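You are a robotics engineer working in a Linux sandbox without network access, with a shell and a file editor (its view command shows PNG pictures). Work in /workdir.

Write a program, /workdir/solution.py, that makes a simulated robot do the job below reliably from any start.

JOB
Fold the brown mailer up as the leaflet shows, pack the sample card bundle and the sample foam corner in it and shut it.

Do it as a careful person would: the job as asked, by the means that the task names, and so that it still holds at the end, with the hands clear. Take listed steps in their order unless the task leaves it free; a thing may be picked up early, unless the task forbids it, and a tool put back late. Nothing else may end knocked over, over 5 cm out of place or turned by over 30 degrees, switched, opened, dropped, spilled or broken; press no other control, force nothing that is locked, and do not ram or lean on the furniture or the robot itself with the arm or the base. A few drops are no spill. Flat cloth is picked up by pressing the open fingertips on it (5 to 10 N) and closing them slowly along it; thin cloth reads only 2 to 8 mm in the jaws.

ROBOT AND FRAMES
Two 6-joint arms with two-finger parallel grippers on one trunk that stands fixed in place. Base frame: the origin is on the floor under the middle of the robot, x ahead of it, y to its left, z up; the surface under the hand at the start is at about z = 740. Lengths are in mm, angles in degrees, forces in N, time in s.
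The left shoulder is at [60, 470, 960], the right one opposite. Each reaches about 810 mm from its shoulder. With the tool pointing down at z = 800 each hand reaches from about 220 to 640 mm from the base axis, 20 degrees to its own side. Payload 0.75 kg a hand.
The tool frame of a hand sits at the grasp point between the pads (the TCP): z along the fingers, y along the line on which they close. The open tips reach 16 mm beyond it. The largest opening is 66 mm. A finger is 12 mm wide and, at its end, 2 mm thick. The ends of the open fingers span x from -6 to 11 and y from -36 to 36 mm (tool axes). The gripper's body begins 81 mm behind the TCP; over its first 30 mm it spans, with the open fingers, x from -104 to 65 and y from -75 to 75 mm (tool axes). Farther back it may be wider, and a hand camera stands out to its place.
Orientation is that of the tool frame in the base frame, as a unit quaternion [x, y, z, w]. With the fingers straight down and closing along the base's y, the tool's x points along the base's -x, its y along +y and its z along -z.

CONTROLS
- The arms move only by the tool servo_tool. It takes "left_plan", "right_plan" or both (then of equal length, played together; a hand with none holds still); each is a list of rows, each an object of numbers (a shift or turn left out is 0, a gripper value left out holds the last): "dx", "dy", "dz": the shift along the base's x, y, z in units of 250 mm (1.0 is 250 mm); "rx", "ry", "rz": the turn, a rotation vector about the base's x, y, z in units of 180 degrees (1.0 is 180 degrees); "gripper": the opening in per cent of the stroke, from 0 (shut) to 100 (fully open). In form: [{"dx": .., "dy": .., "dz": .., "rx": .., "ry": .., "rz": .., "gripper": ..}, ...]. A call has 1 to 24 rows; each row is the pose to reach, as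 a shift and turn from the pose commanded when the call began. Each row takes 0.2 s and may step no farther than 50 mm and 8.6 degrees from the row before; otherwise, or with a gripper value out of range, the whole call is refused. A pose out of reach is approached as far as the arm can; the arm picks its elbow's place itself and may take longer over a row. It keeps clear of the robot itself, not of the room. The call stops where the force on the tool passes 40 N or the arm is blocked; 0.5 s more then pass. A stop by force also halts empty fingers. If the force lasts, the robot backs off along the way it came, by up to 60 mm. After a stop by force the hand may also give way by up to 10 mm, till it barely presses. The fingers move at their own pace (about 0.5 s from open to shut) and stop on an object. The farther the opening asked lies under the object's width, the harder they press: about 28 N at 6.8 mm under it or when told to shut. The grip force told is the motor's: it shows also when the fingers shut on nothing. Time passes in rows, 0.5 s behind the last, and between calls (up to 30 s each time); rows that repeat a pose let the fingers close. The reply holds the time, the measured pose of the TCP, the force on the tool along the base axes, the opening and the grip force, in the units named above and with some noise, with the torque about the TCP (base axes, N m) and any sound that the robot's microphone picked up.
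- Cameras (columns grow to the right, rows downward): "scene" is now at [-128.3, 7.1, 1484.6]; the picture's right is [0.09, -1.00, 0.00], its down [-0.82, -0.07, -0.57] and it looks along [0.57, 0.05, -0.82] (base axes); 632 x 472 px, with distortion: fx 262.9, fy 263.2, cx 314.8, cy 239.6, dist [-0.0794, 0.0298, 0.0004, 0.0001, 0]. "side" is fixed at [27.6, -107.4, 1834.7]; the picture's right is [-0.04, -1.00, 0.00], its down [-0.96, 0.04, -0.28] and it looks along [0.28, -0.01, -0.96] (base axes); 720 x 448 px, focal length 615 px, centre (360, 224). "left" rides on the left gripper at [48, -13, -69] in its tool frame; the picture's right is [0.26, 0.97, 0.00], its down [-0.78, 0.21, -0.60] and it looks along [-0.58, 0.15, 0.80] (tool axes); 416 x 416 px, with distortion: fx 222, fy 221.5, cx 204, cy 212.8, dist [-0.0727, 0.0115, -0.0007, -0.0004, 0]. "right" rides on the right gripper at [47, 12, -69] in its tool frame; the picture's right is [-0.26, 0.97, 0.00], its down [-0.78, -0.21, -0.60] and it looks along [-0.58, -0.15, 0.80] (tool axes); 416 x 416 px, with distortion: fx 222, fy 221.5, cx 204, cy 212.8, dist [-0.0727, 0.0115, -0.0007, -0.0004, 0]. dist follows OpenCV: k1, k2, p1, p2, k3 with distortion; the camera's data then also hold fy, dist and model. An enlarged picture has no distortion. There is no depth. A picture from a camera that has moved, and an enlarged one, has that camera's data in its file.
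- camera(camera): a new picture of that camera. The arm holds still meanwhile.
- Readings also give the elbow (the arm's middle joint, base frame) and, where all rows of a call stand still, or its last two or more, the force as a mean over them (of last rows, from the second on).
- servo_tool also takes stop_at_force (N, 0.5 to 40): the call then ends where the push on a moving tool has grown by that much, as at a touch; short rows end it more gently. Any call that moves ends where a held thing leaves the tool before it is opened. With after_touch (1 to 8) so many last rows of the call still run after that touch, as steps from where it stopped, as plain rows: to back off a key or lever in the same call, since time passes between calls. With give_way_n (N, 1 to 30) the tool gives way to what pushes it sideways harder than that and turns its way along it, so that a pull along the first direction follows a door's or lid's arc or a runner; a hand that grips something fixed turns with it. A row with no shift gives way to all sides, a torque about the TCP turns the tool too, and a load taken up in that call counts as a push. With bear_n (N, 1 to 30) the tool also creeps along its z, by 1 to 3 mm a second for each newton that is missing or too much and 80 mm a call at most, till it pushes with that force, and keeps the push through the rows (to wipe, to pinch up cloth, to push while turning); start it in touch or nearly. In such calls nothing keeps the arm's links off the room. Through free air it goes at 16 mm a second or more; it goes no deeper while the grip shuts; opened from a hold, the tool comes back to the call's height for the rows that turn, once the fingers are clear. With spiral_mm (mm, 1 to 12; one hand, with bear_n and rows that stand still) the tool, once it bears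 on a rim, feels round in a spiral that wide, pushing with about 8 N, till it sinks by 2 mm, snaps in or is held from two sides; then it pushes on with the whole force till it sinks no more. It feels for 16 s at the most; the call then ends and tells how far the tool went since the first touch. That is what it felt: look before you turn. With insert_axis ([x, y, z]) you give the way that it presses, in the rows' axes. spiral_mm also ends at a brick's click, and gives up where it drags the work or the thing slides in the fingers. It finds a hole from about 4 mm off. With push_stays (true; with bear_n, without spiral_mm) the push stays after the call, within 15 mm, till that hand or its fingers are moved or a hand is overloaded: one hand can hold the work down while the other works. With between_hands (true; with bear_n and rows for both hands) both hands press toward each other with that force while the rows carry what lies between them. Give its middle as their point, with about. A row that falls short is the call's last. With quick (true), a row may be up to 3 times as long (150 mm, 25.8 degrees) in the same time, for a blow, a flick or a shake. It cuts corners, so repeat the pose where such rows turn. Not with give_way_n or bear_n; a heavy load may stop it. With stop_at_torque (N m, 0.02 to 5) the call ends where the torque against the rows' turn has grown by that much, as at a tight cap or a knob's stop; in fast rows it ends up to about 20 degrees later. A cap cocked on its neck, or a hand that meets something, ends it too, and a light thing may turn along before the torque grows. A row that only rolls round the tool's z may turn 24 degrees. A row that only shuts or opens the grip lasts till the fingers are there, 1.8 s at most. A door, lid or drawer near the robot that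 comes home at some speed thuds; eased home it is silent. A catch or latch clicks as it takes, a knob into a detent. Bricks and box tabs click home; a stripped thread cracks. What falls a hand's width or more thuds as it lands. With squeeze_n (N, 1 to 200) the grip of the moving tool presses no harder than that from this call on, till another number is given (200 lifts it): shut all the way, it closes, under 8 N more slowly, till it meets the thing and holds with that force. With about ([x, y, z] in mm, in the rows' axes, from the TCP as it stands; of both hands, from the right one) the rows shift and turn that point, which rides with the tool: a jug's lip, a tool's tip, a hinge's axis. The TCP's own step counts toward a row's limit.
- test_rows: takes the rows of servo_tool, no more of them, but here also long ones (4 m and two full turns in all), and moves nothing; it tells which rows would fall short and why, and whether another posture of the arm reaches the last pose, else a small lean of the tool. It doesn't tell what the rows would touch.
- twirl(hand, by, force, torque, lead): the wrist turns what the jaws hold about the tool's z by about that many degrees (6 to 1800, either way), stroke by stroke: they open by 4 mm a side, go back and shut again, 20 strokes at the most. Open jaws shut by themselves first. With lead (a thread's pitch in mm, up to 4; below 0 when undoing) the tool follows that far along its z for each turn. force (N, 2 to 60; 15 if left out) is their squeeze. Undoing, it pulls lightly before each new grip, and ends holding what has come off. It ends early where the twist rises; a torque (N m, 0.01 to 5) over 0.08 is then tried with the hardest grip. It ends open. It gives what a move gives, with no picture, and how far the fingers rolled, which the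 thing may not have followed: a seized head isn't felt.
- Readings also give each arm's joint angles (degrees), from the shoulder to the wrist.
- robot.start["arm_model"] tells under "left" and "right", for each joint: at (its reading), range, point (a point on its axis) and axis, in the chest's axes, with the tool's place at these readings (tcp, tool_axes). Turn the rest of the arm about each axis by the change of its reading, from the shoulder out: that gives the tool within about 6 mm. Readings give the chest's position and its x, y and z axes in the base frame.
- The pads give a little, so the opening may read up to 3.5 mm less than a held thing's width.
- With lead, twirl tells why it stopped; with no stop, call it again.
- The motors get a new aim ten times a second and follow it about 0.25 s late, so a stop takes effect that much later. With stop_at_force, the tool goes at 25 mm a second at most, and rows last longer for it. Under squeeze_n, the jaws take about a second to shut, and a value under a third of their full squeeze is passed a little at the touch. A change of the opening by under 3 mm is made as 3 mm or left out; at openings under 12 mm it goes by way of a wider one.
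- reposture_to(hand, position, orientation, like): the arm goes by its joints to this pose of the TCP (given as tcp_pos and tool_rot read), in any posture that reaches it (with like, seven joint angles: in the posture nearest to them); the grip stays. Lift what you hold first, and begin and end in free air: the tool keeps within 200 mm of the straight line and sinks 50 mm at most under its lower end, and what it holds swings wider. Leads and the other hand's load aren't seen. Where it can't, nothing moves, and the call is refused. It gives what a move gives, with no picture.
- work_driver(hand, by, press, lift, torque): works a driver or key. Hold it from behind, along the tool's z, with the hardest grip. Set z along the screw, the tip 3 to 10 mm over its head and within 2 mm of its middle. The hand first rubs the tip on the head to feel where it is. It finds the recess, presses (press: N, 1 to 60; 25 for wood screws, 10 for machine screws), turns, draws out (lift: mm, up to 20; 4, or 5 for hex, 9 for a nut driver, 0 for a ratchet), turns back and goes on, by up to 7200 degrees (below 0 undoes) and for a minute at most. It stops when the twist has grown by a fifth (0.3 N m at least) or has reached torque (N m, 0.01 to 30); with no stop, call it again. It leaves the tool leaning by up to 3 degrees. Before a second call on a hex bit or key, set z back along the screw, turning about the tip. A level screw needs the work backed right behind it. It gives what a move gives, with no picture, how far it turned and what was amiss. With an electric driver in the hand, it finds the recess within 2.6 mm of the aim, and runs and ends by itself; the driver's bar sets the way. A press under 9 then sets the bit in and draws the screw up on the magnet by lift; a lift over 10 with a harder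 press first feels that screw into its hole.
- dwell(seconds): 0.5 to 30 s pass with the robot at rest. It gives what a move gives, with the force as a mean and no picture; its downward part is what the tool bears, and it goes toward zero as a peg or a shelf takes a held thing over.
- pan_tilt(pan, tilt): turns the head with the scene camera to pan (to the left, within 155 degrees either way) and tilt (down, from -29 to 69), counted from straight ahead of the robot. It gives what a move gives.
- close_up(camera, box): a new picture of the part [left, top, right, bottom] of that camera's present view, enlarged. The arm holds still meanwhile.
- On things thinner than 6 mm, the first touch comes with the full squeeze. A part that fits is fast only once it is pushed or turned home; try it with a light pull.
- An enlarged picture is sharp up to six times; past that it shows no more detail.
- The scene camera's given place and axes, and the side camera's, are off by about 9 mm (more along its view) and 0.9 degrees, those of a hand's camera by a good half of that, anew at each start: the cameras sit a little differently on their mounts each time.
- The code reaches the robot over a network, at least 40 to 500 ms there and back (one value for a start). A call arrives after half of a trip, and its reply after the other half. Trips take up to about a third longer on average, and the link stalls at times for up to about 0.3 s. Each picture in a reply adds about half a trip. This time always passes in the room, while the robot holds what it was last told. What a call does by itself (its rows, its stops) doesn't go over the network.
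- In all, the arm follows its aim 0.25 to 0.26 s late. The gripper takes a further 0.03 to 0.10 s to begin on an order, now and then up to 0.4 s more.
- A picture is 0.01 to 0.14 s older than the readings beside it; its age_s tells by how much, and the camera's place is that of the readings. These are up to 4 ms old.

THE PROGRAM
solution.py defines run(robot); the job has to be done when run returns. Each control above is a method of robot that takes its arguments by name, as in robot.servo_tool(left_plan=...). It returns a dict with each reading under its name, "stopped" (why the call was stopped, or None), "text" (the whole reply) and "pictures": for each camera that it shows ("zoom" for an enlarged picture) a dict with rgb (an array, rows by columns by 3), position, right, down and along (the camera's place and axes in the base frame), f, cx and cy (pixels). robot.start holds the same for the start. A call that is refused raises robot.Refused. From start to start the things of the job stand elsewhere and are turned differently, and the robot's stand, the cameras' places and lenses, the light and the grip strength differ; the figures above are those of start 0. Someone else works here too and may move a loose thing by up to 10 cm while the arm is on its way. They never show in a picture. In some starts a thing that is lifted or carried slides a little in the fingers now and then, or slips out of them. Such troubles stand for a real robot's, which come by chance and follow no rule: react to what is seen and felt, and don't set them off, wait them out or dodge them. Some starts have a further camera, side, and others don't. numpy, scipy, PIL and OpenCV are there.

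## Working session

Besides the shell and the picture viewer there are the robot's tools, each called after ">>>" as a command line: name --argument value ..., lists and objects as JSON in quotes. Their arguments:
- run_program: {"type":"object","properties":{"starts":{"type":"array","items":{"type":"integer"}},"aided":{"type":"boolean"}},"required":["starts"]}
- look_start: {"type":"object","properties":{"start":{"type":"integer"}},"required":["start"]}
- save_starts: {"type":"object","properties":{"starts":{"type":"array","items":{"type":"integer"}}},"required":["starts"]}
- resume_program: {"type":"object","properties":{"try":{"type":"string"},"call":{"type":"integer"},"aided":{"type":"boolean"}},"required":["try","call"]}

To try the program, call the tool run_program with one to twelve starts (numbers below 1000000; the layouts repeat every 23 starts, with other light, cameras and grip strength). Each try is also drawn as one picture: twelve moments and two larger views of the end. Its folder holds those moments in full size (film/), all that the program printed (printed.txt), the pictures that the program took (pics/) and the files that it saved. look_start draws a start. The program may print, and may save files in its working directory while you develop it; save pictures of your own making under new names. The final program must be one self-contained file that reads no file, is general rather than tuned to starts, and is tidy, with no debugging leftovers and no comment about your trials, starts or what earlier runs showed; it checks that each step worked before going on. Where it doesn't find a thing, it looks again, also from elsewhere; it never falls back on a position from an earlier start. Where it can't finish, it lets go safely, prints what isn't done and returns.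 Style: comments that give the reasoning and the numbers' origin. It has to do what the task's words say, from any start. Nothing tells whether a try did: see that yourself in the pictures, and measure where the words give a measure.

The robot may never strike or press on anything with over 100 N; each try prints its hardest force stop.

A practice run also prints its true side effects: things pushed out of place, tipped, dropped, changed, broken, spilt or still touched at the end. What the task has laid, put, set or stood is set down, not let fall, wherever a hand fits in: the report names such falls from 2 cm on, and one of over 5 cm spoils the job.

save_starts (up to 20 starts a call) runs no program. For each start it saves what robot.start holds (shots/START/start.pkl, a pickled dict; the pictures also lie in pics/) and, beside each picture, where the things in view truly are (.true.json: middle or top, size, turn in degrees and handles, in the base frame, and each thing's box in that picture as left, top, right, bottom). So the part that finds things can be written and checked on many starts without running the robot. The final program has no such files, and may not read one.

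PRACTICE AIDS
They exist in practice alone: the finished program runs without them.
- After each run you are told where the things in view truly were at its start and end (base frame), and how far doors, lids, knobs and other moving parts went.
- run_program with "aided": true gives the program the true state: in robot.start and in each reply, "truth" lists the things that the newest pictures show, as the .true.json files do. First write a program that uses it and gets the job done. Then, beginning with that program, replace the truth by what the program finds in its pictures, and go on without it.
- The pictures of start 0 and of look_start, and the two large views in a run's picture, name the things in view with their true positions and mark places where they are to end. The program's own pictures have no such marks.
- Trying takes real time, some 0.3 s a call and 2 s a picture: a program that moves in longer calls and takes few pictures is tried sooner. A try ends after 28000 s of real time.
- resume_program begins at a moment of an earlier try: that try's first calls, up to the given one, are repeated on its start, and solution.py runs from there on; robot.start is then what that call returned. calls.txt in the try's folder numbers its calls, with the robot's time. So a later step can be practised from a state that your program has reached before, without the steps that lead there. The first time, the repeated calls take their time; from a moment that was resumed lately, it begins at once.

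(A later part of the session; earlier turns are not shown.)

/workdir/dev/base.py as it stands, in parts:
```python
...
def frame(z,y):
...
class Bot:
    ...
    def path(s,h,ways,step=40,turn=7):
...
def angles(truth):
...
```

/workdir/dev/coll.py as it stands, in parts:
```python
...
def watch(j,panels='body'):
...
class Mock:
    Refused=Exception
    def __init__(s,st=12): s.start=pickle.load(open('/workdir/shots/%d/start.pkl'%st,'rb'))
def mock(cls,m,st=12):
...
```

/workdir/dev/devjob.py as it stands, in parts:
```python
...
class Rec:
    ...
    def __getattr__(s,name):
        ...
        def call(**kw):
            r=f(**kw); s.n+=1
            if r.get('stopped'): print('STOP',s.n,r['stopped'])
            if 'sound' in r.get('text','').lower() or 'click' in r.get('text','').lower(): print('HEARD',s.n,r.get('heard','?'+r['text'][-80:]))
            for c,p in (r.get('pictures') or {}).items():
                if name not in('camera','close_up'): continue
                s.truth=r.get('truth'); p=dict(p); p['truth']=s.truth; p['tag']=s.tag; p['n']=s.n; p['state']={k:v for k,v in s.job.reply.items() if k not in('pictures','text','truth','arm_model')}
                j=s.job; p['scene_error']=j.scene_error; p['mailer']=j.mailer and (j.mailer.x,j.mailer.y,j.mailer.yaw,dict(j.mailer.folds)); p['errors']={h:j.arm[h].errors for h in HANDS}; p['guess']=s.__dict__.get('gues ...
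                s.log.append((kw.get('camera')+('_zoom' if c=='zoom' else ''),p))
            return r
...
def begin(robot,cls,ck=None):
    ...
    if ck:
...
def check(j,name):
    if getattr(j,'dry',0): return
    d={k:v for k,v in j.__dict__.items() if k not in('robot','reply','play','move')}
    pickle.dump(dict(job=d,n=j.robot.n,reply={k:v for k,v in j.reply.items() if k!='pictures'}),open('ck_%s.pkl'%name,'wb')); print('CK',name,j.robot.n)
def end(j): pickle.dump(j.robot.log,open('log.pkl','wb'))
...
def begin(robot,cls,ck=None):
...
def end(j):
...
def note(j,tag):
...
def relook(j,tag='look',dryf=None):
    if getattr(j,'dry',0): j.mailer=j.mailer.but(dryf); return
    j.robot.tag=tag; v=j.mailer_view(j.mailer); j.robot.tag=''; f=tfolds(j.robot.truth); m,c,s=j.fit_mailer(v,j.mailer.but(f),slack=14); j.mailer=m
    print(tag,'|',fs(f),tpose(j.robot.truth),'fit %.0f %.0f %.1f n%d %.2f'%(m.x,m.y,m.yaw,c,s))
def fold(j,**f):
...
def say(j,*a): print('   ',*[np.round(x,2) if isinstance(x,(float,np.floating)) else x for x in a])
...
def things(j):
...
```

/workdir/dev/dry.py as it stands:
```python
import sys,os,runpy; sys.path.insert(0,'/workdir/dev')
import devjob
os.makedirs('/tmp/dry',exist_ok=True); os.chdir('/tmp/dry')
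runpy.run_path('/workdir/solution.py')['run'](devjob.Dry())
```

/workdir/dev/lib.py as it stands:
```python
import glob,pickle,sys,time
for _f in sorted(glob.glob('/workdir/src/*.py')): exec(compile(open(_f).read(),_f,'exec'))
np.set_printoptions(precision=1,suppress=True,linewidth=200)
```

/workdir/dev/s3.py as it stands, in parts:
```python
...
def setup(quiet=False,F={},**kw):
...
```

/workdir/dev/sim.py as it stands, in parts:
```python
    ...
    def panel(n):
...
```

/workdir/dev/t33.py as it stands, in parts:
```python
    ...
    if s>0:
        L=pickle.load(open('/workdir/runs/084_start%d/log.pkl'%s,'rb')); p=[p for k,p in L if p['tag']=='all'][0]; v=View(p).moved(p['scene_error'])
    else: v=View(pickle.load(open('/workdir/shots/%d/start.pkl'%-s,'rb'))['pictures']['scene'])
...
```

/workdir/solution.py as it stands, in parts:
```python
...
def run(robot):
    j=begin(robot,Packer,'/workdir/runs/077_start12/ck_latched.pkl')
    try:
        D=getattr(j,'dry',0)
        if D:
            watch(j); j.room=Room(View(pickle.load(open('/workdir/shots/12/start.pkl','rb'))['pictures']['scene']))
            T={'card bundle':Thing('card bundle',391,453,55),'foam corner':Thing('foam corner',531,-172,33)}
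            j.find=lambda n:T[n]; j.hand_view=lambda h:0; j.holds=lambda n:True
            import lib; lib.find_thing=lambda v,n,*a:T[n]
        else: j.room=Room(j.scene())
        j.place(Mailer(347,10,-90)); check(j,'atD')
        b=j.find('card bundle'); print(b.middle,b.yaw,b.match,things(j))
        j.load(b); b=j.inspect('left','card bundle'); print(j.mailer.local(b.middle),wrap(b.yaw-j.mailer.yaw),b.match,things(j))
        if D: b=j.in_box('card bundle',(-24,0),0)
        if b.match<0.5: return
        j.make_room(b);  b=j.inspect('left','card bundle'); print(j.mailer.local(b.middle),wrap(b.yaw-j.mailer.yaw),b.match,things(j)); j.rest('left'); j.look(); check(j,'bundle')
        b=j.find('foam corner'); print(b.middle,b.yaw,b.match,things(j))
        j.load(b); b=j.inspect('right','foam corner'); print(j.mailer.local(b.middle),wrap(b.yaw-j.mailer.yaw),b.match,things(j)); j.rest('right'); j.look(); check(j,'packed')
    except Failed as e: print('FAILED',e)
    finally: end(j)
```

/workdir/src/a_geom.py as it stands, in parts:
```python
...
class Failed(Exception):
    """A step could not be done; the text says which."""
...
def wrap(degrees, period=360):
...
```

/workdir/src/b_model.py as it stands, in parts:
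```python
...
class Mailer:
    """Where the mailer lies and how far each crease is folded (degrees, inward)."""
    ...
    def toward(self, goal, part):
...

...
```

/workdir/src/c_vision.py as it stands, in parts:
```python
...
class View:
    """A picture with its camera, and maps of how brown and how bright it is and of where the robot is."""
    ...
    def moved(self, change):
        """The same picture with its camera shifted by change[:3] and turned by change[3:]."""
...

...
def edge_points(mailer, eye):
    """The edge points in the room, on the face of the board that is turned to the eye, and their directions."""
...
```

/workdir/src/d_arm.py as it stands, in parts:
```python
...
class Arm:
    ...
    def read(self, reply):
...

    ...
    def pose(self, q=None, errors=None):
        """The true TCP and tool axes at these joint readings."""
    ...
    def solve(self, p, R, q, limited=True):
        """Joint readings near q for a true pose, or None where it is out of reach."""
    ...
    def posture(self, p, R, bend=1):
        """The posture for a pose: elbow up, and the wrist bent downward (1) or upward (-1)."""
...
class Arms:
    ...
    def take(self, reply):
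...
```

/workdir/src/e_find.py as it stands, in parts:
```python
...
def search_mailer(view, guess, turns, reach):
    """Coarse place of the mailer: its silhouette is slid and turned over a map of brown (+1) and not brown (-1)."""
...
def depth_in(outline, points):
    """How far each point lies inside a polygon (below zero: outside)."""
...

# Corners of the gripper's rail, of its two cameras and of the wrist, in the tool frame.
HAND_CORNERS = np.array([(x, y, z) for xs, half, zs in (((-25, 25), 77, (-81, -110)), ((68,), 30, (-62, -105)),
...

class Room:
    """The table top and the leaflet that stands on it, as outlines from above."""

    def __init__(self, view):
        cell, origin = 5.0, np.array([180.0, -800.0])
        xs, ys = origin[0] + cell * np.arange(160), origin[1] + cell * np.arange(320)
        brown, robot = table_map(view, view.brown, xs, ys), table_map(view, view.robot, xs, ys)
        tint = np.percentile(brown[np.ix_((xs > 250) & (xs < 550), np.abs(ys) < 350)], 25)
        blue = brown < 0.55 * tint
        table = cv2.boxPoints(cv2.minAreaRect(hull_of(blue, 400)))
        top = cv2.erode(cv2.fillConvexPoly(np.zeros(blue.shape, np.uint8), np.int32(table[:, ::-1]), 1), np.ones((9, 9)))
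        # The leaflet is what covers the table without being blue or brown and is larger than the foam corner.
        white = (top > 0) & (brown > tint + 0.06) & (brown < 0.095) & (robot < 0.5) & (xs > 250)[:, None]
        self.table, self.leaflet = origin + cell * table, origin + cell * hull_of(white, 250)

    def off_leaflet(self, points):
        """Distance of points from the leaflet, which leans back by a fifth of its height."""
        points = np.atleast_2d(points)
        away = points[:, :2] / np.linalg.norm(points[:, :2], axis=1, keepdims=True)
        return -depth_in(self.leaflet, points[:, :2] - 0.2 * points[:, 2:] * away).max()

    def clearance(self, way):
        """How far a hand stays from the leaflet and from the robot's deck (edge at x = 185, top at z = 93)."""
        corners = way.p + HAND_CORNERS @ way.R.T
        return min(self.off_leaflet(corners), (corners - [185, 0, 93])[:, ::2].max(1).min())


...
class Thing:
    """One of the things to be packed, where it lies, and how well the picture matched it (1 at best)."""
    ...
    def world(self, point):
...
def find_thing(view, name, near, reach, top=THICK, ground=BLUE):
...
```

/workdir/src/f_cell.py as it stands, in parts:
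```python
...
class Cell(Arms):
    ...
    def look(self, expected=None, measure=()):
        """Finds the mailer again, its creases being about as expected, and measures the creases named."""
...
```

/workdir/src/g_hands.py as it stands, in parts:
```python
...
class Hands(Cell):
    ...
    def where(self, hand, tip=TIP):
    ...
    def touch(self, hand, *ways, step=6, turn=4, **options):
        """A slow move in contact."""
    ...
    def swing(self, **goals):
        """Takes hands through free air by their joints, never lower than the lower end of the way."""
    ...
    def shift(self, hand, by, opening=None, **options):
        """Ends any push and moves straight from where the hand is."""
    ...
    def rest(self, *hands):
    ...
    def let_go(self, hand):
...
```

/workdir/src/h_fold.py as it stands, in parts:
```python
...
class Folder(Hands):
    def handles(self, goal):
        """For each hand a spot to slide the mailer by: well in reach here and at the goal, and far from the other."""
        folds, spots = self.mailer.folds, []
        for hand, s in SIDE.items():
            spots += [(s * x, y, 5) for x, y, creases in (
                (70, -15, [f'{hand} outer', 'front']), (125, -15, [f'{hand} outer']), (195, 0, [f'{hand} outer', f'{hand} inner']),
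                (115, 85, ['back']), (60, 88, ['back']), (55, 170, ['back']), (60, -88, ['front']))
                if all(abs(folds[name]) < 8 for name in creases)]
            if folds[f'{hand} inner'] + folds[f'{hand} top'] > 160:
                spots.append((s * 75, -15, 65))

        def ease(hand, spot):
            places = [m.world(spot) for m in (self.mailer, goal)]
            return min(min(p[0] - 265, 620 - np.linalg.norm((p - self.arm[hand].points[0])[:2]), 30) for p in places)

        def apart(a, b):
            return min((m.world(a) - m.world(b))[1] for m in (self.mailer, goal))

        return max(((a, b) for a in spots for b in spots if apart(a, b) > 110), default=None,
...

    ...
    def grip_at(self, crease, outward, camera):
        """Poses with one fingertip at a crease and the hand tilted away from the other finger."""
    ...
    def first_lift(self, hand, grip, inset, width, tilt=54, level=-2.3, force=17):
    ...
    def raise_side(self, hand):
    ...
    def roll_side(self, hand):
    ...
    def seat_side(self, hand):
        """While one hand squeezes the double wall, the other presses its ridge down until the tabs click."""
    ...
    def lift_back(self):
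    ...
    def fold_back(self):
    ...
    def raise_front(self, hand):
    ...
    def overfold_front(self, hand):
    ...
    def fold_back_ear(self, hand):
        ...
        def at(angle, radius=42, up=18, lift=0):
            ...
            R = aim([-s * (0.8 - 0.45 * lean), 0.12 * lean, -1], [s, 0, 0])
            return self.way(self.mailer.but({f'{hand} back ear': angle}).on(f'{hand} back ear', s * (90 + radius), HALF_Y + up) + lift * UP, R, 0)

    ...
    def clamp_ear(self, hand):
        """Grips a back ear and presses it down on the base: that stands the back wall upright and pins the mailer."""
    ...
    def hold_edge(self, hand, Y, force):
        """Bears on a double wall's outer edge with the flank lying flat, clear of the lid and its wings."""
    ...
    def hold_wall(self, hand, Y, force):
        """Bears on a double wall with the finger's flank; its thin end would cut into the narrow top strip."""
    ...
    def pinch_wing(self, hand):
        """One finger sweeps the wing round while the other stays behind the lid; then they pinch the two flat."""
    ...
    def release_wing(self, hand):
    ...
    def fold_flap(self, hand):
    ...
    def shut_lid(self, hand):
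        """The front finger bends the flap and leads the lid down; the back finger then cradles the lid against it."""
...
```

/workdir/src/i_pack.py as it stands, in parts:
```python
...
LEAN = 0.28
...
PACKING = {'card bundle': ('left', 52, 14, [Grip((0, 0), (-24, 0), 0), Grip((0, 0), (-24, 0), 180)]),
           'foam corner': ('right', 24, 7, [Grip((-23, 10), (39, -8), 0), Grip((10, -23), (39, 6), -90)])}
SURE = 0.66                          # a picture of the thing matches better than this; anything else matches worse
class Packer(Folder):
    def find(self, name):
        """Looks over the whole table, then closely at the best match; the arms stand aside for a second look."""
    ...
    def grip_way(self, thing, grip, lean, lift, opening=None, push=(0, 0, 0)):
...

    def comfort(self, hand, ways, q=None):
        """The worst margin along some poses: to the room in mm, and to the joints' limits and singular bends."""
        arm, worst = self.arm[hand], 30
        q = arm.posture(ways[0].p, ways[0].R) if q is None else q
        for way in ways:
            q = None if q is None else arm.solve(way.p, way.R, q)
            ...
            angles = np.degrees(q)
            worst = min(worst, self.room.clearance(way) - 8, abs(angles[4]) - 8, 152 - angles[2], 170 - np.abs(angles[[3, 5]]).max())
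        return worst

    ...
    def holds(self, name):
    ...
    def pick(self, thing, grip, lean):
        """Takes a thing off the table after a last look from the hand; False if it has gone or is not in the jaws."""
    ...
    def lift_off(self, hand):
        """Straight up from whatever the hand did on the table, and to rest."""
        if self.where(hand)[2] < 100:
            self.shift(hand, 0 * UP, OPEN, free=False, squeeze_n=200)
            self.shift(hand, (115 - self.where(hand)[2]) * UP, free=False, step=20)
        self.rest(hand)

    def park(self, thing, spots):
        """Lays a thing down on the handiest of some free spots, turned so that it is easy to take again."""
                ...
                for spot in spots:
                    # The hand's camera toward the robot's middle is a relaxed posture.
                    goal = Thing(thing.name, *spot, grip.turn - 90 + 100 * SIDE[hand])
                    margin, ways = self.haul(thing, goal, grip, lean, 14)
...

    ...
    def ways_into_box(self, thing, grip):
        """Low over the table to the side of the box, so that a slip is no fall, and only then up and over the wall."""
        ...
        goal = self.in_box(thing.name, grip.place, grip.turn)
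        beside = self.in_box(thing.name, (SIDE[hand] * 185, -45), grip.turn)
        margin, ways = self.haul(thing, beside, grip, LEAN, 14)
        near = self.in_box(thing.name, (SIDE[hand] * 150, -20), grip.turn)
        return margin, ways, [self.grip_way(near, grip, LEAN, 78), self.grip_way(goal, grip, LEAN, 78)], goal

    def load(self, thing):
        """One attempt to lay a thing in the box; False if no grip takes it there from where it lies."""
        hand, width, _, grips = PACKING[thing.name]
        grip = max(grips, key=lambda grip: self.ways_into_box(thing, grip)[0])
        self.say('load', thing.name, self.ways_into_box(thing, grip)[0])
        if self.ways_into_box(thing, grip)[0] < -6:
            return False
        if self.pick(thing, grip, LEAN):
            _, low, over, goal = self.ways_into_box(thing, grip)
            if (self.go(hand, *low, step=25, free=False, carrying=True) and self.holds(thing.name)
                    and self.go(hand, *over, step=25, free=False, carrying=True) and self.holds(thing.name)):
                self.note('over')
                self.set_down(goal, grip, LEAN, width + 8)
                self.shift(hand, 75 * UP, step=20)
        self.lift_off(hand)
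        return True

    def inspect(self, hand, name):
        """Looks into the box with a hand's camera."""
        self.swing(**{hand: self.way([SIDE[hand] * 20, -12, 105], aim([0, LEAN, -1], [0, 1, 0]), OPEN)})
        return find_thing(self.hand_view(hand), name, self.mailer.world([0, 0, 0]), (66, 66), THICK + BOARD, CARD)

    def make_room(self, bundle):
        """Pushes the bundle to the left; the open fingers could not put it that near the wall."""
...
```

```bash
cd /workdir; sed -i 's/spots.append((s \* 75, -15, 65))/spots.append((s * 75, -24, 65))/' src/h_fold.py; cat > dev/t35.py <<'E'
from coll import *
from devjob import *
j=mock(Packer,Mailer(347,10,-90))
j.room=Room(View(pickle.load(open('/workdir/shots/12/start.pkl','rb'))['pictures']['scene']))
for th in (Thing('card bundle',391,453,55),Thing('foam corner',531,-172,33)):
    h,_,_,G=PACKING[th.name]; a=j.arm[h]
    for g in G:
        m,ways,_,_=j.ways_into_box(th,g); q=a.posture(ways[0].p,ways[0].R); print(th.name,m)
        for w in ways[::2]+ways[-1:]:
            q=None if q is None else a.solve(w.p,w.R,q)
            print('  ',w.p,'%.0f'%j.room.clearance(w),q is not None and np.degrees(q).round())
E
python3 dev/t35.py
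```

```text
card bundle -7.74324754626941
   [396.5 449.1  32.7] 154 [  8.  28. 113.  -9.  54. -21.]
   [385.3 419.1  32.7] 139 [ 14.  26. 116. -12.  51. -28.]
   [373.8 389.5  32.7] 117 [ 21.  25. 118. -15.  48. -35.]
   [362.1 360.3  32.7] 100 [ 28.  24. 121. -18.  46. -42.]
   [350.3 331.7  32.7] 81 [ 34.  23. 123. -21.  43. -49.]
   [338.7 303.6  32.7] 61 [ 40.  22. 124. -24.  40. -56.]
   [327.2 276.   32.7] 41 [ 45.  22. 125. -27.  37. -64.]
   [316.1 248.7  32.7] 12 [ 50.  21. 126. -29.  34. -74.]
   [305.4 221.8  32.7] 3 [ 54.  21. 126. -30.  31. -85.]
   [295.3 195.   32.7] 3 [ 57.  22. 125. -30.  27. -98.]
   [295.3 195.   32.7] 3 [ 57.  22. 125. -30.  27. -98.]
card bundle -10.743247546269412
   [385.5 456.9  32.7] 72 [ -4.  17. 136.  33.  18. 111.]
   [382.3 445.3  32.7] 91 [ -3.  17. 134.  34.  23.  94.]
   [379.5 433.4  32.7] 103 [ -3.  18. 132.  33.  28.  81.]
   [376.9 421.   32.7] 110 [ -1.  20. 129.  30.  33.  70.]
   [374.4 408.   32.7] 113 [  2.  21. 127.  26.  38.  60.]
   [371.7 394.5  32.7] 117 [  5.  23. 124.  22.  42.  51.]
   [368.8 380.6  32.7] 126 [  8.  24. 121.  18.  46.  42.]
   [365.6 366.2  32.7] 123 [ 12.  25. 118.  14.  49.  33.]
   [361.9 351.5  32.7] 122 [ 16.  26. 116.  10.  52.  24.]
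   [357.7 336.8  32.7] 123 [ 21.  27. 114.   6.  53.  15.]
   [352.9 322.   32.7] 112 [ 25.  28. 113.   3.  55.   6.]
   [347.6 307.4  32.7] 105 [ 30.  28. 112.  -1.  55.  -3.]
   [341.9 293.1  32.7] 96 [ 35.  28. 112.  -5.  55. -12.]
   [335.9 279.1  32.7] 79 [ 39.  28. 113.  -9.  54. -21.]
   [329.6 265.7  32.7] 68 [ 43.  27. 114. -13.  52. -31.]
   [323.2 252.9  32.7] 54 [ 47.  27. 116. -16.  49. -40.]
   [317.  240.5  32.7] 39 [ 50.  26. 117. -20.  45. -50.]
   [310.9 228.6  32.7] 26 [ 53.  25. 120. -24.  42. -60.]
   [305.2 217.2  32.7] 3 [ 55.  24. 122. -27.  37. -71.]
   [300.  206.   32.7] 3 [ 56.  23. 124. -29.  32. -83.]
   [295.3 195.   32.7] 3 [ 57.  22. 125. -30.  27. -98.]
   [295.3 195.   32.7] 3 [ 57.  22. 125. -30.  27. -98.]
foam corner -9.276580879602744
   [ 509.9 -181.8   32.7] 30 [27. 51. 66. 17. 65. 76.]
   [ 497.7 -187.5   32.7] 18 [27. 51. 66. 16. 70. 62.]
   [ 487.  -192.    32.7] 13 [28. 52. 65. 13. 73. 48.]
   [ 477.2 -194.9   32.7] 19 [30. 52. 65. 10. 76. 34.]
   [ 467.9 -196.1   32.7] 28 [31. 52. 65.  6. 78. 21.]
   [ 458.7 -195.3   32.7] 49 [34. 51. 66.  2. 78.  8.]
   [ 448.9 -192.7   32.7] 87 [36. 50. 69. -1. 77. -5.]
   [ 438.1 -188.6   32.7] 102 [ 39.  48.  72.  -5.  75. -17.]
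   [ 425.8 -183.2   32.7] 119 [ 42.  46.  77.  -9.  71. -28.]
   [ 411.9 -177.1   32.7] 143 [ 45.  43.  82. -12.  66. -40.]
   [ 396.1 -170.7   32.7] 122 [ 48.  40.  88. -15.  61. -50.]
   [ 378.4 -164.6   32.7] 98 [ 50.  37.  94. -18.  55. -61.]
   [ 359.  -159.2   32.7] 56 [ 53.  34. 100. -21.  49. -72.]
   [ 338.2 -155.1   32.7] 29 [ 56.  31. 107. -23.  42. -82.]
   [ 316.4 -152.6   32.7] 4 [ 58.  28. 113. -25.  36. -94.]
   [ 305.3 -152.    32.7] 3 [  59.   27.  116.  -26.   32. -100.]
foam corner -inf
   [ 557.6 -182.2   32.7] -10 False
   [ 533.9 -174.6   32.7] 8 False
   [ 508.  -166.9   32.7] 41 False
   [ 479.8 -159.6   32.7] 77 False
   [ 449.6 -153.5   32.7] 113 False
   [ 417.7 -148.9   32.7] 140 False
   [ 384.7 -146.3   32.7] 90 False
   [ 351.2 -145.9   32.7] 48 False
   [ 317.9 -147.9   32.7] 6 False
   [ 285.3 -152.    32.7] 3 False
   [ 285.3 -152.    32.7] 3 False
```

```bash
cd /workdir; sed -i 's/(SIDE\[hand\] \* 185, -45)/(SIDE[hand] * 185, -8)/; s/(SIDE\[hand\] \* 150, -20)/(SIDE[hand] * 160, -8)/' src/i_pack.py; python3 dev/dry.py
```

```text
   ! place:69 drag:57 l d405:left wing=3;
   ! shift:51 go:22 l d405:left wing=5;
[391. 453.   0.] 55 1.0 
    load card bundle 10.6
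    pick card bundle [0. 0. 0.] 0.0 1.0
    gripped 0 [-443.   44.    4.]
    down 0 [-24.  -0.   6.]
   ! rest:54 swing:44 l cam:flap=3;
[-443.   44.    0.] 145.0 1.0 
[-443.   44.    0.] 145.0 1.0 
[ 531. -172.    0.] 33 1.0 
    load foam corner 14.02
   ! pick:71 swing:44 r leaflet=-53(d405);
   ! pick:72 go:22 r leaflet=-73(rail);
    pick foam corner [0. 0. 0.] 0.0 1.0
   ! settle:63 go:22 r leaflet=-79(rail);
   ! pick:80 touch:26 r leaflet=-84(rail);
    gripped 0 [186.1 159.2   4. ]
   ! load:144 go:22 r leaflet=-81(rail); r rail:right wing=-1; r wrist:right wing=-1; r d405:right wing=-1; r d405:lid=-1; r rail:lid=2;
    down 0 [16.  2.  6.]
   ! rest:54 swing:44 r cam:flap=-0; r rail:flap=4;
[182. 184.   0.] 123.0 1.0 
```

```bash
cd /workdir; python3 - <<'E'
p='src/e_find.py'; s=open(p).read()
a=s.index("# Corners of the gripper's rail"); b=s.index('class Room')
s=s[:a]+'''# The gripper's rail, its two cameras and the wrist as boxes (least and greatest x, y, z) in the tool frame.
HAND_BOXES = np.array([[(-25, -77, -110), (25, 77, -81)], [(30, -30, -105), (68, 30, -62)],
                       [(-104, -23, -150), (-25, 23, -95)], [(-30, -30, -220), (30, 30, -110)]], float)
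HAND_CORNERS = np.array([(x, y, z) for box in HAND_BOXES for x in box[:, 0] for y in box[:, 1] for z in box[:, 2]])


def off_hand(way, points):
    """Least distance of some points from the body of a hand."""
    local = ((points - way.p) @ way.R)[:, None]
    return np.linalg.norm(np.maximum(HAND_BOXES[:, 0] - local, local - HAND_BOXES[:, 1]).clip(0), axis=2).min()


'''+s[b:]
open(p,'w').write(s)
p='src/i_pack.py'; s=open(p).read()
s=s.replace('''        arm, worst = self.arm[hand], 30
        q = arm.posture(ways[0].p, ways[0].R) if q is None else q
''','''        arm, worst, edges = self.arm[hand], 30, edge_points(self.mailer, self.overview.position)[0][::3]
        q = arm.posture(ways[0].p, ways[0].R)
''').replace("def comfort(self, hand, ways, q=None)","def comfort(self, hand, ways)")
s=s.replace("worst = min(worst, self.room.clearance(way) - 8, abs(angles[4]) - 8, 152 - angles[2], 170 - np.abs(angles[[3, 5]]).max())",
"worst = min(worst, self.room.clearance(way) - 8, off_hand(way, edges) - 14,\n                        abs(angles[4]) - 8, angles[2] - 35, 152 - angles[2], 170 - np.abs(angles[[3, 5]]).max())")
s=s.replace("(SIDE[hand] * 185, -8)","(SIDE[hand] * 235, -8)")
s=s.replace("return margin, ways, [self.grip_way(near, grip, LEAN, 78), self.grip_way(goal, grip, LEAN, 78)], goal",
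"return margin, ways + [self.grip_way(near, grip, LEAN, 14)], [self.grip_way(t, grip, LEAN, 78) for t in (near, goal)], goal")
s=s.replace("(SIDE[hand] * 160, -8)","(SIDE[hand] * 150, -8)")
s=s.replace('''            self.shift(hand, (115 - self.where(hand)[2]) * UP, free=False, step=20)
''','''            self.shift(hand, (115 - self.where(hand)[2]) * UP, free=False, step=20)
        if abs(self.where(hand)[0]) < 200:
            self.shift(hand, [SIDE[hand] * 240 - self.where(hand)[0], 0, 10])
''').replace("Straight up from whatever the hand did on the table, and to rest.","Straight up from whatever the hand did, sideways out from before the lid, and to rest.")
s=s.replace('''        self.swing(**{hand: self.way([SIDE[hand] * 20, -12, 105], aim([0, LEAN, -1], [0, 1, 0]), OPEN)})
''','''        R = aim([0, LEAN, -1], [0, 1, 0])
        if abs(self.where(hand)[0]) > 100:
            self.swing(**{hand: self.way([SIDE[hand] * 230, -12, 115], R, OPEN)})
        self.go(hand, self.way([SIDE[hand] * 20, -12, 105], R, OPEN))
''')
open(p,'w').write(s)
E
sed -i "s/j.rest('left'); j.look()/j.lift_off('left'); j.look()/; s/j.rest('right'); j.look()/j.lift_off('right'); j.look()/" solution.py
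python3 - <<'E'
s=open('/workdir/solution.py').read()
s=s.replace("        j.load(b); b=j.inspect('right'","        if not j.load(b):\n            j.park(b,[(380,-330)]); b=j.find('foam corner') if not D else Thing('foam corner',380,-330,10); T=D and {'foam corner':b}; print(b.middle,b.yaw,b.match,things(j)); j.load(b)\n        b=j.inspect('right'")
open('/workdir/solution.py','w').write(s)
E
python3 dev/dry.py
```

```text
   ! place:69 drag:57 l d405:left wing=3;
   ! shift:51 go:22 l d405:left wing=5;
[391. 453.   0.] 55 1.0 
    load card bundle 10.6
    pick card bundle [0. 0. 0.] 0.0 1.0
    gripped 0 [-443.   44.    4.]
    down 0 [-24.  -0.   6.]
[-443.   44.    0.] 145.0 1.0 
[-443.   44.    0.] 145.0 1.0 
[ 531. -172.    0.] 33 1.0 
    load foam corner -18.45
    park foam corner 10 [ 380. -330.    0.] 0.28
   ! pick:72 swing:44 r leaflet=-53(d405);
   ! pick:73 go:22 r leaflet=-73(rail);
    pick foam corner [0. 0. 0.] 0.0 1.0
   ! settle:63 go:22 r leaflet=-79(rail);
   ! pick:81 touch:26 r leaflet=-84(rail);
    gripped 0 [186.1 159.2   4. ]
   ! park:122 go:22 r leaflet=-81(rail);
    down 0 [334.1   8.6   6. ]
[ 380. -330.    0.] 10 1.0 
    load foam corner -12.47
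[340.  33.   0.] 100.0 1.0 
```

```bash
cd /workdir; python3 - <<'E'
p='src/i_pack.py'; s=open(p).read()
s=s.replace("# The hand's camera toward the robot's middle is a relaxed posture.","# The hand's camera points forward and outward, 60 degrees from where it points in the box.")
s=s.replace("grip.turn - 90 + 100 * SIDE[hand]","grip.turn - 90 - 60 * SIDE[hand]")
open(p,'w').write(s)
E
cat > dev/t35.py <<'E'
from coll import *
from devjob import *
j=mock(Packer,Mailer(347,10,-90,{k:90 for k in PANELS if k not in('base','lid','flap') and 'wing' not in k}))
j.room=Room(View(pickle.load(open('/workdir/shots/12/start.pkl','rb'))['pictures']['scene']))
for n,P in (('foam corner',[(380,-330),(315,-273),(300,-400),(430,-400),(239,-383)]),('card bundle',[(300,400),(400,400),(593,298),(450,330)])):
  for xy in P:
    print(n,xy,[int(max(-99,max(j.ways_into_box(Thing(n,*xy,yaw),g)[0] for g in PACKING[n][3]))) for yaw in range(0,360 if n[0]=='f' else 180,30)])
th=Thing('foam corner',380,-330,10); a=j.arm['right']; E=edge_points(j.mailer,j.overview.position)[0]
g=PACKING[th.name][3][1]
m,ways,_,_=j.ways_into_box(th,g); q=a.posture(ways[0].p,ways[0].R); print(th.name,m)
for w in ways[::3]+ways[-1:]:
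    q=None if q is None else a.solve(w.p,w.R,q)
    print('  ',w.p,'%.0f %.0f'%(j.room.clearance(w),off_hand(w,E)),q is not None and np.degrees(q).round())
E
time python3 dev/t35.py
```

```text
foam corner (380, -330) [-15, -10, 0, 1, 2, 12, 15, 18, 18, 8, -18, -18]
foam corner (315, -273) [-17, -17, -14, 0, 1, 2, 16, 18, 14, 0, -8, -18]
foam corner (300, -400) [0, 4, 10, 15, 16, 17, 15, 11, 0, -3, 0, 0]
foam corner (430, -400) [-1, 0, 5, 11, 13, 15, 17, 18, 17, 7, -12, -6]
foam corner (239, -383) [-2, 0, 0, -7, -5, 0, -10, -16, -19, -16, -13, -8]
card bundle (300, 400) [6, 7, 7, 5, 5, 5]
card bundle (400, 400) [11, 11, 10, 10, 11, 12]
card bundle (593, 298) [-12, -19, -20, 13, 12, 9]
card bundle (450, 330) [7, -7, -17, 11, 12, 12]
foam corner -17.333333333333332
   [ 400.5 -349.7   32.7] 92 142 [ 18.  32. 105.   3.  59.   7.]
   [ 400.9 -324.6   32.7] 107 104 [ 25.  33. 102.  -3.  60.  -8.]
   [ 396.6 -297.7   32.7] 141 62 [ 31.  33. 102.  -8.  59. -22.]
   [ 387.3 -271.3   32.7] 126 5 [ 37.  32. 104. -14.  56. -37.]
   [ 373.6 -247.2   32.7] 99 40 [ 43.  31. 107. -18.  50. -52.]
   [ 356.9 -227.2   32.7] 62 23 [ 47.  28. 112. -23.  44. -67.]
   [ 339.1 -212.2   32.7] 30 33 [ 51.  26. 118. -27.  36. -83.]
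   [ 322.3 -202.    32.7] 12 55 [  52.   23.  123.  -28.   27. -104.]
   [ 322.3 -117.    32.7] 12 31 [  59.   31.  106.  -23.   37. -103.]
real	0m12.719s
user	0m12.837s
sys	0m0.056s
```

```bash
cd /workdir; sed -i 's/(SIDE\[hand\] \* 235, -8)/(SIDE[hand] * 285, -8)/' src/i_pack.py; python3 dev/t35.py | head -9; sed -i 's/Thing(.foam corner.,380,-330,10)/Thing("foam corner",380,-330,210)/' solution.py; python3 dev/dry.py | tail -5
```

```text
foam corner (380, -330) [9, 10, 10, 11, 11, 12, 12, 13, 13, 8, -6, 3]
foam corner (315, -273) [2, 2, 2, 3, 5, 8, 12, 13, 13, 0, -8, -3]
foam corner (300, -400) [0, 4, 10, 11, 11, 12, 12, 11, 0, -2, 0, 0]
foam corner (430, -400) [9, 10, 10, 11, 11, 12, 12, 13, 13, 7, 1, 9]
foam corner (239, -383) [0, 0, 0, -7, -5, 0, -10, -16, -19, -16, -13, -8]
card bundle (300, 400) [6, 6, 6, 5, 5, 5]
card bundle (400, 400) [7, 7, 6, 6, 8, 8]
card bundle (593, 298) [6, -16, -16, 9, 8, 8]
card bundle (450, 330) [7, 7, 3, 9, 8, 8]
    load foam corner 13.71
    pick foam corner [0. 0. 0.] 0.0 1.0
    gripped 0 [337.2  57.9   4. ]
    down 0 [16.  2.  6.]
[340.  33.   0.] -60.0 1.0 
```

>>> resume_program --try "077_start12" --call 383 --aided true

```text
start 12: the program ran to its end; ended at 845 s after 23 calls; force stops 0; side effects: none; picture: runs/086_start12/film.png
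truly, at the start (base frame, mm): brown mailer middle [387.0, 130.0, 741.0], turned -88.0 degrees; sample card bundle middle [391.0, 453.0, 748.0], turned 55.0 degrees; brown mailer inside top [391.0, 130.0, 743.0], turned -88.0 degrees; sample foam corner middle [531.0, -172.0, 748.0], turned 33.0 degrees; brown mailer right wall top middle [391.0, -30.0, 741.0], turned to 0.0 degrees (shut 90.0, open 0.0); brown mailer right inner wall middle [392.0, -64.0, 741.0], turned to 0.0 degrees (shut 90.0, open 0.0); brown mailer right outer wall middle [391.0, 5.0, 741.0], turned to -0.0 degrees (shut 90.0, open 0.0); brown mailer right front ear middle [304.0, 13.0, 741.0], turned to -0.0 degrees (shut 90.0, open 0.0); brown mailer right back ear middle [477.0, 18.0, 741.0], turned to 0.0 degrees (shut 90.0, open 0.0); brown mailer front wall middle [300.0, 128.0, 741.0], turned to 0.0 degrees (shut 90.0, open 0.0); brown mailer back wall middle [475.0, 132.0, 741.0], turned to -0.0 degrees (shut 90.0, open 0.0); brown mailer left wall top middle [383.0, 290.0, 741.0], turned to 0.0 degrees (shut 90.0, open 0.0); brown mailer left outer wall middle [384.0, 255.0, 741.0], turned to -0.0 degrees (shut 90.0, open 0.0); brown mailer left inner wall middle [382.0, 324.0, 741.0], turned to 0.0 degrees (shut 90.0, open 0.0); brown mailer left front ear middle [298.0, 243.0, 741.0], turned to -0.0 degrees (shut 90.0, open 0.0); brown mailer right lid wing middle [565.0, 30.0, 741.0], turned to 0.0 degrees (shut 90.0, open 0.0)
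truly, at the end (base frame, mm): brown mailer middle [342.0, 10.0, 741.0], turned -92.0 degrees; sample card bundle middle [418.0, 400.0, 748.0], turned 55.0 degrees; brown mailer inside top [346.0, 10.0, 743.0], turned -92.0 degrees; sample foam corner middle [531.0, -172.0, 748.0], turned 33.0 degrees; brown mailer lid middle [402.0, 7.0, 859.0], turned to -1.8 degrees (shut 90.0, open 0.0); brown mailer front wall middle [285.0, 12.0, 773.0], turned to 89.4 degrees (shut 90.0, open 0.0); brown mailer left wall top middle [346.0, 100.0, 804.0], turned to 93.8 degrees (shut 90.0, open 0.0); brown mailer left inner wall middle [346.0, 96.0, 773.0], turned to 85.6 degrees (shut 90.0, open 0.0); brown mailer left front ear middle [314.0, 101.0, 772.0], turned to 89.5 degrees (shut 90.0, open 0.0); brown mailer left outer wall middle [346.0, 103.0, 773.0], turned to 89.6 degrees (shut 90.0, open 0.0); brown mailer back wall middle [399.0, 7.0, 773.0], turned to 89.4 degrees (shut 90.0, open 0.0); brown mailer right wall top middle [338.0, -80.0, 804.0], turned to 93.6 degrees (shut 90.0, open 0.0); brown mailer tuck flap middle [405.0, 7.0, 942.0], turned to -0.0 degrees (shut 90.0, open 0.0); brown mailer left lid wing middle [407.0, 112.0, 860.0], turned to -1.4 degrees (shut 90.0, open 0.0); brown mailer left back ear middle [378.0, 99.0, 772.0], turned to 89.5 degrees (shut 90.0, open 0.0); brown mailer right inner wall middle [338.0, -76.0, 773.0], turned to 85.8 degrees (shut 90.0, open 0.0)
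truly, parts that move: brown mailer right wall top turns from 90 (shut) to 0 (open) degrees: 0 at the start, 0 to 94.9 on the way, 93.6 at the end; brown mailer right inner wall turns from 90 (shut) to 0 (open) degrees: 0 at the start, 0 to 100.6 on the way, 85.8 at the end; brown mailer right outer wall turns from 90 (shut) to 0 (open) degrees: -0 at the start, -0 to 89.8 on the way, 89.6 at the end; brown mailer right front ear turns from 90 (shut) to 0 (open) degrees: -0 at the start, -0 to -0 on the way, -0 at the end; brown mailer right back ear turns from 90 (shut) to 0 (open) degrees: 0 at the start, 0 to 0 on the way, 0 at the end; brown mailer front wall turns from 90 (shut) to 0 (open) degrees: 0 at the start, 0 to 89.4 on the way, 89.4 at the end; brown mailer back wall turns from 90 (shut) to 0 (open) degrees: -0 at the start, -0 to 90.4 on the way, 89.4 at the end; brown mailer left wall top turns from 90 (shut) to 0 (open) degrees: 0 at the start, 0 to 95 on the way, 93.8 at the end
#394 look 342 8 -92 (+0 -2 -0 t0)  
CK atD 394
[397. 452.   0.] 54.5 0.9320666193962097  c[-447, 32, 8] yaw147 t0 f[172, 196, 8] yaw125 t0
    load card bundle 8.53
    pick card bundle [ 22. -39.   0.] -5.5 0.59
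[-1.2 32.   0. ] 169.1688588667124 0.39961937069892883  c[-395, 61, 8] yaw147 t0 f[172, 196, 8] yaw125 t0
```

```bash
cd /workdir; python3 - <<'E'
p='src/i_pack.py'; s=open(p).read()
s+='''
    def is_inside(self, thing):
        return thing.match > SURE - 0.1 and (np.abs(self.mailer.local(thing.corners())[:, :2]) < [92, 62]).all()

    def free_spots(self, thing, keep_off):
        """The nearest few spots on the thing's side of the table that are clear of some points and of the leaflet."""
        s = -SIDE[PACKING[thing.name][0]]
        spots = np.array([(x, s * y, 0) for x in range(290, 600, 40) for y in range(200, 520, 40)], float)
        room = np.array([min(np.linalg.norm((keep_off - spot)[:, :2], axis=1).min() - 105, self.room.off_leaflet(spot) - 120,
                             depth_in(self.room.table, spot)[0] - 65, 0) for spot in spots])
        cost = np.linalg.norm(spots - thing.middle, axis=1) + np.linalg.norm(spots - [380, s * 400, 0], axis=1) - 10 * room
        return spots[np.argsort(cost)[:4], :2]

    def put_aside(self, name, keep_off):
        """Moves a thing if it lies within 40 mm of where the mailer will be."""
        for _ in range(4):
            thing = self.find(name)
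            if thing is None:
                raise Failed(f'the {name} was not found')
            if np.linalg.norm((keep_off[:, None] - thing.corners())[..., :2], axis=2).min() > 40:
                return
            self.park(thing, self.free_spots(thing, keep_off))

    def pack(self, name):
        """Gets a thing into the box and returns it as seen there."""
        hand = PACKING[name][0]
        for _ in range(7):
            self.look()
            thing = self.find(name)
            if thing and not self.is_inside(thing):
                if not self.load(thing):
                    continue
            thing = self.inspect(hand, name)
            self.say('inspected', self.mailer.local(thing.middle), wrap(thing.yaw - self.mailer.yaw), thing.match)
            if self.is_inside(thing):
                return thing
            self.lift_off(hand)
        raise Failed(f'the {name} is not in the box')
'''
a=s.index('    def load(self'); b=s.index('    def inspect')
s=s[:a]+'''    def load(self, thing):
        """One attempt to lay a thing in the box; True if it was let go there."""
        hand, width, _, grips = PACKING[thing.name]
        margin, grip = max(((self.ways_into_box(thing, grip)[0], grip) for grip in grips), key=lambda option: option[0])
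        self.say('load', thing.name, margin)
        if margin < -5:
            self.park(thing, self.free_spots(thing, self.mailer.world([[x, y, 0] for x in (-230, 0, 230) for y in (-60, 60)])))
            return False
        if self.pick(thing, grip, LEAN):
            _, low, over, goal = self.ways_into_box(thing, grip)
            if all(self.go(hand, *ways, step=25, free=False, carrying=True) and self.holds(thing.name) for ways in (low, over)):
                self.note('over')
                if self.set_down(goal, grip, LEAN, width + 8):
                    self.shift(hand, 75 * UP, step=20)
                    return True
        self.lift_off(hand)
        return False

'''+s[b:]
open(p,'w').write(s)
E
cat > src/j_job.py <<'E'


# ---------------------------------------------------------------- the job
class Job(Packer):
    def work_place(self, x, y, yaw, footholds):
        """The place nearest to x, y at which the fingertips find the table under the given spots of the mailer."""
        def cost(place):
            short = 6 - depth_in(self.room.table, place.world([(*spot, 0) for spot in footholds])).min()
            return 20 * max(short, 0) + 2 * abs(place.x - x) + abs(place.y - y)

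        return min((Mailer(x + dx, y + dy, yaw) for dx in range(0, 31, 10) for dy in range(-100, 1, 10)), key=cost)

    @staticmethod
    def swept(stations):
        """Points of the flat blank's outline as it is slid through some places."""
        corners = np.vstack([panel['outline'] for panel in PANELS.values()])
        corners = np.c_[corners, np.zeros(len(corners))]
        return np.vstack([a.toward(b, part).world(corners) for a, b in zip(stations, stations[1:]) for part in np.linspace(0.15, 1, 7)])

    def route(self, goal):
        """Places to slide the blank through so that its lid passes the leaflet."""
        start = self.mailer
        routes = [[goal]] + [[Mailer(start.x, y, yaw), goal] for y in (goal.y, goal.y + 45) for yaw in (start.yaw, goal.yaw)]
        return max(routes, key=lambda route: min(self.room.off_leaflet(self.swept([start] + route)), 10) - 2 * len(route))

    def clear(self):
        for hand in HANDS:
            if self.arm[hand].push.any():
                self.let_go(hand)
        self.rest(*HANDS)

    def crease(self, name, least, expected, place, act, tries=3):
        """Works a crease, with the mailer in its place, until it is seen to stay folded by at least so much."""
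        for _ in range(tries):
            self.place(place)
            act()
            self.clear()
            self.look(expected, [name])
            if self.mailer.folds[name] >= least:
                return
        raise Failed(f'the {name} panel does not stay folded')

    def make_space(self):
        self.for_back = self.work_place(355, 90, -75, [(-30, -120), (-108, 120)])
        self.for_front = self.work_place(392, 10, -90, [(-232, -26), (232, -26), (-125, -95), (125, -95)])
        self.for_box = self.work_place(345, self.for_front.y, -90, [(-235, 0), (235, 0)])
        route = self.route(self.for_back)
        lying = self.swept([self.mailer] + route)
        later = self.swept([self.for_back, self.for_front, self.for_box])
        for name in PACKING:
            self.put_aside(name, np.vstack([lying, later[later[:, 0] < 540]]))
        self.look()
        for place in self.route(self.for_back)[:-1]:
            self.place(place, 25)

    def raise_back_wall(self):
        def hold():
            self.hold('right', (76, -44), aim([-0.8, -0.05, -1], [0, -1, 0]))

        # The front wall's first lift needs the room that the lid will take.
        self.crease('front', 11, {'front': 20}, self.for_back,
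                    lambda: self.first_lift('left', self.grip_at((-30, -HALF_Y), (0, -1), [-1, 0, 0]), 5, 50.5))
        self.crease('back', 9, {'back': 17}, self.for_back, lambda: (hold(), self.lift_back()), 5)
        self.crease('back', 44, {'back': 58}, self.for_back, lambda: (hold(), self.fold_back()))

    def raise_front_wall(self):
        def act():
            self.hold('right', (72, 20), aim([-0.75, 0.05, -1], [1, 0, 0]), 22)
            if self.mailer.folds['front'] < 40:
                self.raise_front('left')
            self.overfold_front('left')

        # So do the first lifts of the inner walls need the room that the ears will take.
        for hand, s in SIDE.items():
            self.crease(f'{hand} inner', 13, {f'{hand} inner': 24}, self.for_front,
                        lambda: self.first_lift(hand, self.grip_at((s * 163.1, -26), (s, 0), [0, -1, 0]), 1, 56.5))
        self.crease('front', 72, {'front': 84, 'left front ear': -30, 'right front ear': -30}, self.for_front, act)

    def fold_ears(self):
        beside_left = ((-75, 30), aim([0.75, 0, -1], [-0.87, -0.5, 0]))
        for hand, wall, place, fold, holder in (
                ('left', 'front', self.for_front, self.fold_front_ear, ((66, 5), aim([-0.7, 0, -1], [1, 0, 0]))),
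                ('right', 'front', self.for_front, self.fold_front_ear, beside_left),
                ('right', 'back', self.for_box, self.fold_back_ear, beside_left),
                ('left', 'back', self.for_box, self.fold_back_ear, ((20, 0), aim([-0.2, 0, -1], [-1, 0, 0])))):
            ear = f'{hand} {wall} ear'
            self.crease(ear, 68, {ear: 86}, place, lambda: (self.hold(OTHER[hand], *holder, 22), fold(hand)))

    def nudge_front(self):
        """Stands the front wall upright, so that its ear lies inside the side wall's reach."""
        R = aim([-0.2, 0.3, -1], [0, -1, 0])
        self.swing(right=self.way([55, -90, 120], R, 0))
        self.go('right', self.way([55, -88, 48], R))
        self.touch('right', self.way([55, -60, 48], R, push=(0, 3, 0)))
        self.touch('right', self.way([55, -88, 48], R))
        self.go('right', self.way([70, -90, 130], R))

    def build_side(self, hand):
        outer, top, inner = (f'{hand} {part}' for part in ('outer', 'top', 'inner'))
        for _ in range(3):
            self.place(self.for_box)
            if hand == 'right':
                if self.mailer.folds[outer] < 20:
                    self.hold('left', (-12, 0), aim([0.22, 0, -1], [1, -0.2, 0]), 22)
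                    self.raise_side(hand)
                    self.clear()
                    self.look({outer: 36}, [outer, 'back'])
                self.clamp_ear('left')
                self.nudge_front()
                self.roll_side(hand)
                self.shift('left', 0 * UP, 30)
                self.shift('left', [0, -25, 110])
            else:
                self.hold('right', (46, 2), aim([-0.22, 0.28, -1], [0, 1, 0]), 24)
                if self.mailer.folds[outer] < 20:
                    self.raise_side(hand)
                self.roll_side(hand)
                self.shift('right', [4, 0, 14], step=6, free=False)
                self.shift('right', [25, -15, 75])
                self.shift('right', [60, -40, 20])
            self.seat_side(hand)
            self.shift(hand, 0 * UP, OPEN)
            self.shift(hand, [0, -20, 90])
            self.rest(*HANDS)
            upright = dict.fromkeys((outer, top, inner, 'front', 'back', f'{hand} front ear', f'{hand} back ear'), 90)
            self.look(upright, [outer])
            if self.mailer.folds[outer] > 78:
                self.hold_wall(hand, -10, 24)
                self.clear()
                return self.look(upright)
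            self.look({top: 32, inner: 74}, [outer])
        raise Failed(f'the {hand} wall is not locked')

    def pack_both(self):
        self.place(self.for_box)
        self.make_room(self.pack('card bundle'))
        self.lift_off('left')
        self.pack('foam corner')
        self.lift_off('right')
        self.look()

    def crease_lid(self):
        def right_wing():
            self.hold_wall('left', -20, 20)
            self.pinch_wing('right')
            self.release_wing('right')

        def left_wing_and_flap():
            self.hold_wall('right', -20, 20)
            self.pinch_wing('left')
            self.touch('left', Way(*self.arm['left'].pose(), 0, -7 * UP))
            self.let_go('right')
            self.fold_flap('right')
            self.rest('right')
            self.release_wing('left')

        self.crease('right wing', 80, {'right wing': 93}, self.for_box, right_wing)
        self.crease('flap', 48, {'left wing': 95, 'flap': 64}, self.for_box, left_wing_and_flap)

    def shut(self):
        self.crease('lid', 80, {'lid': 90, 'flap': 90}, self.for_box, lambda: (self.hold_edge('left', -10, 18), self.shut_lid('right')))

    def stages(self):
        return [('cal', self.prepare), ('space', self.make_space), ('back', self.raise_back_wall), ('front', self.raise_front_wall),
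                ('ears', self.fold_ears), ('right', lambda: self.build_side('right')), ('left', lambda: self.build_side('left')),
                ('packed', self.pack_both), ('wings', self.crease_lid), ('shut', self.shut)]
E
cat > dev/go.py <<'E'
from devjob import *
from coll import *
import traceback
def go(robot,ck=None,first=None,last=None,cheat=True,notes=True,setup=None):
    j=begin(robot,Job,ck); D=getattr(j,'dry',0); j.cheat=cheat
    if not notes: j.note=lambda t:0; j.foot=lambda h,t:0
    if D:
        st=int(os.environ.get('ST',12)); watch(j,os.environ.get('PAN','') or False)
        L=glob.glob('/workdir/runs/084_start%d/log.pkl'%st)
        if L: p=[p for k,p in pickle.load(open(L[0],'rb')) if p['tag']=='all'][0]; v=View(p).moved(p['scene_error'])
        else: v=View(pickle.load(open('/workdir/shots/%d/start.pkl'%st,'rb'))['pictures']['scene'])
        j.room=Room(v); T={n:find_thing(v,n,np.array([450,0,0]),(230,540)) for n in PACKING}
        if not ck: j.mailer=search_mailer(v,Mailer(350,0,0),range(0,360,4),260)
        j.find=lambda n:T[n]; j.hand_view=lambda h:0; j.holds=lambda n:True; j.say=lambda *a:(a[0] in('park','load')) and say(j,*a)
        import lib; lib.find_thing=lambda v,n,*a:T[n]
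        sd=j.set_down
        def set_down(t,*a): T[t.name]=t; return sd(t,*a)
        j.set_down=set_down
    if setup: setup(j)
    S=j.stages(); names=[n for n,_ in S]
    if ck and not first: first=names[names.index(ck.split('ck_')[1][:-4])+1]
    try:
        for n,f in S[names.index(first or 'cal'):names.index(last or 'shut')+1]:
            f(); check(j,n)
            if D: print('==',n)
    except Failed as e: print('FAILED',e)
    except Exception: traceback.print_exc(file=sys.stdout)
    finally: end(j)
    return j
E
python3 - <<'E'
p='/workdir/dev/devjob.py'; s=open(p).read()
s=s.replace("if k not in('robot','reply','play','move')}","if k not in('robot','reply') and not callable(v)}")
open(p,'w').write(s)
E
cat > solution.py <<'E'
import sys; sys.path.insert(0,'/workdir/dev')
from go import *
def run(robot): go(robot)
E
time ST=17 python3 dev/dry.py
```

```text
== cal
    park foam corner 10 [ 370. -360.    0.] 0.28
== space
   ! place:69 drag:57 r leaflet=8(d405);
   ! shift:51 go:22 r leaflet=8(d405);
   ! press:85 touch:26 l deck=8(rail);
   ! fold_back:183 go:22 l lim=7(j1);
   ! fold_back:184 touch:26 l lim=6(j1);
   ! fold_back:185 touch:26 l lim=3(j1);
== back
   ! first_lift:89 touch:26 r lim=4(j1);
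   ! raise_front:199 touch:26 arms=2(d405/d405);
   ! overfold_front:212 go:22 l deck=-1(rail);
   ! overfold_front:213 touch:26 l deck=-2(rail);
   ! overfold_front:215 touch:26 arms=13(d405/d405);
== front
   ! fold_front_ear:237 touch:26 arms=17(rail/d405);
   ! fold_front_ear:237 touch:26 r lim=7(j1);
   ! fold_back_ear:254 go:22 r leaflet=-1(rail);
   ! fold_back_ear:256 touch:26 r leaflet=6(rail);
== ears
   ! nudge_front:93 go:22 r deck=9(cam);
   ! build_side:121 seat_side:144 l q5=2;
   ! seat_side:145 go:22 l deck=-5(rail); arms=8(rail/rail);
   ! press:85 touch:26 arms=8(rail/rail); l deck=-11(rail);
   ! seat_side:151 touch:26 arms=9(rail/rail);
   ! seat_side:157 touch:26 arms=9(d405/d405); l deck=-11(rail);
   ! shift:51 go:22 arms=8(rail/rail); l deck=-11(rail);
   ! seat_side:160 go:22 arms=15(f-/d405); l deck=-7(rail);
   ! build_side:121 seat_side:161 l q5=2;
== right
   ! roll_side:127 touch:26 arms=8(rail/rail);
   ! shift:51 go:22 arms=16(rail/rail);
   ! build_side:121 seat_side:144 r q5=2;
   ! seat_side:145 go:22 r deck=-5(rail); arms=8(rail/rail);
   ! press:85 touch:26 arms=8(rail/rail); r deck=-11(rail);
   ! seat_side:151 touch:26 arms=9(rail/rail);
   ! seat_side:157 touch:26 arms=9(d405/d405); r deck=-11(rail);
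   ! shift:51 go:22 arms=8(rail/rail); r deck=-11(rail);
   ! seat_side:160 go:22 arms=15(d405/f+); r deck=-7(rail);
   ! build_side:121 seat_side:161 r q5=1;
== left
    load card bundle 8.29
    load foam corner 12.96
== packed
== wings
== shut
real	0m26.005s
user	0m25.972s
sys	0m0.132s
```

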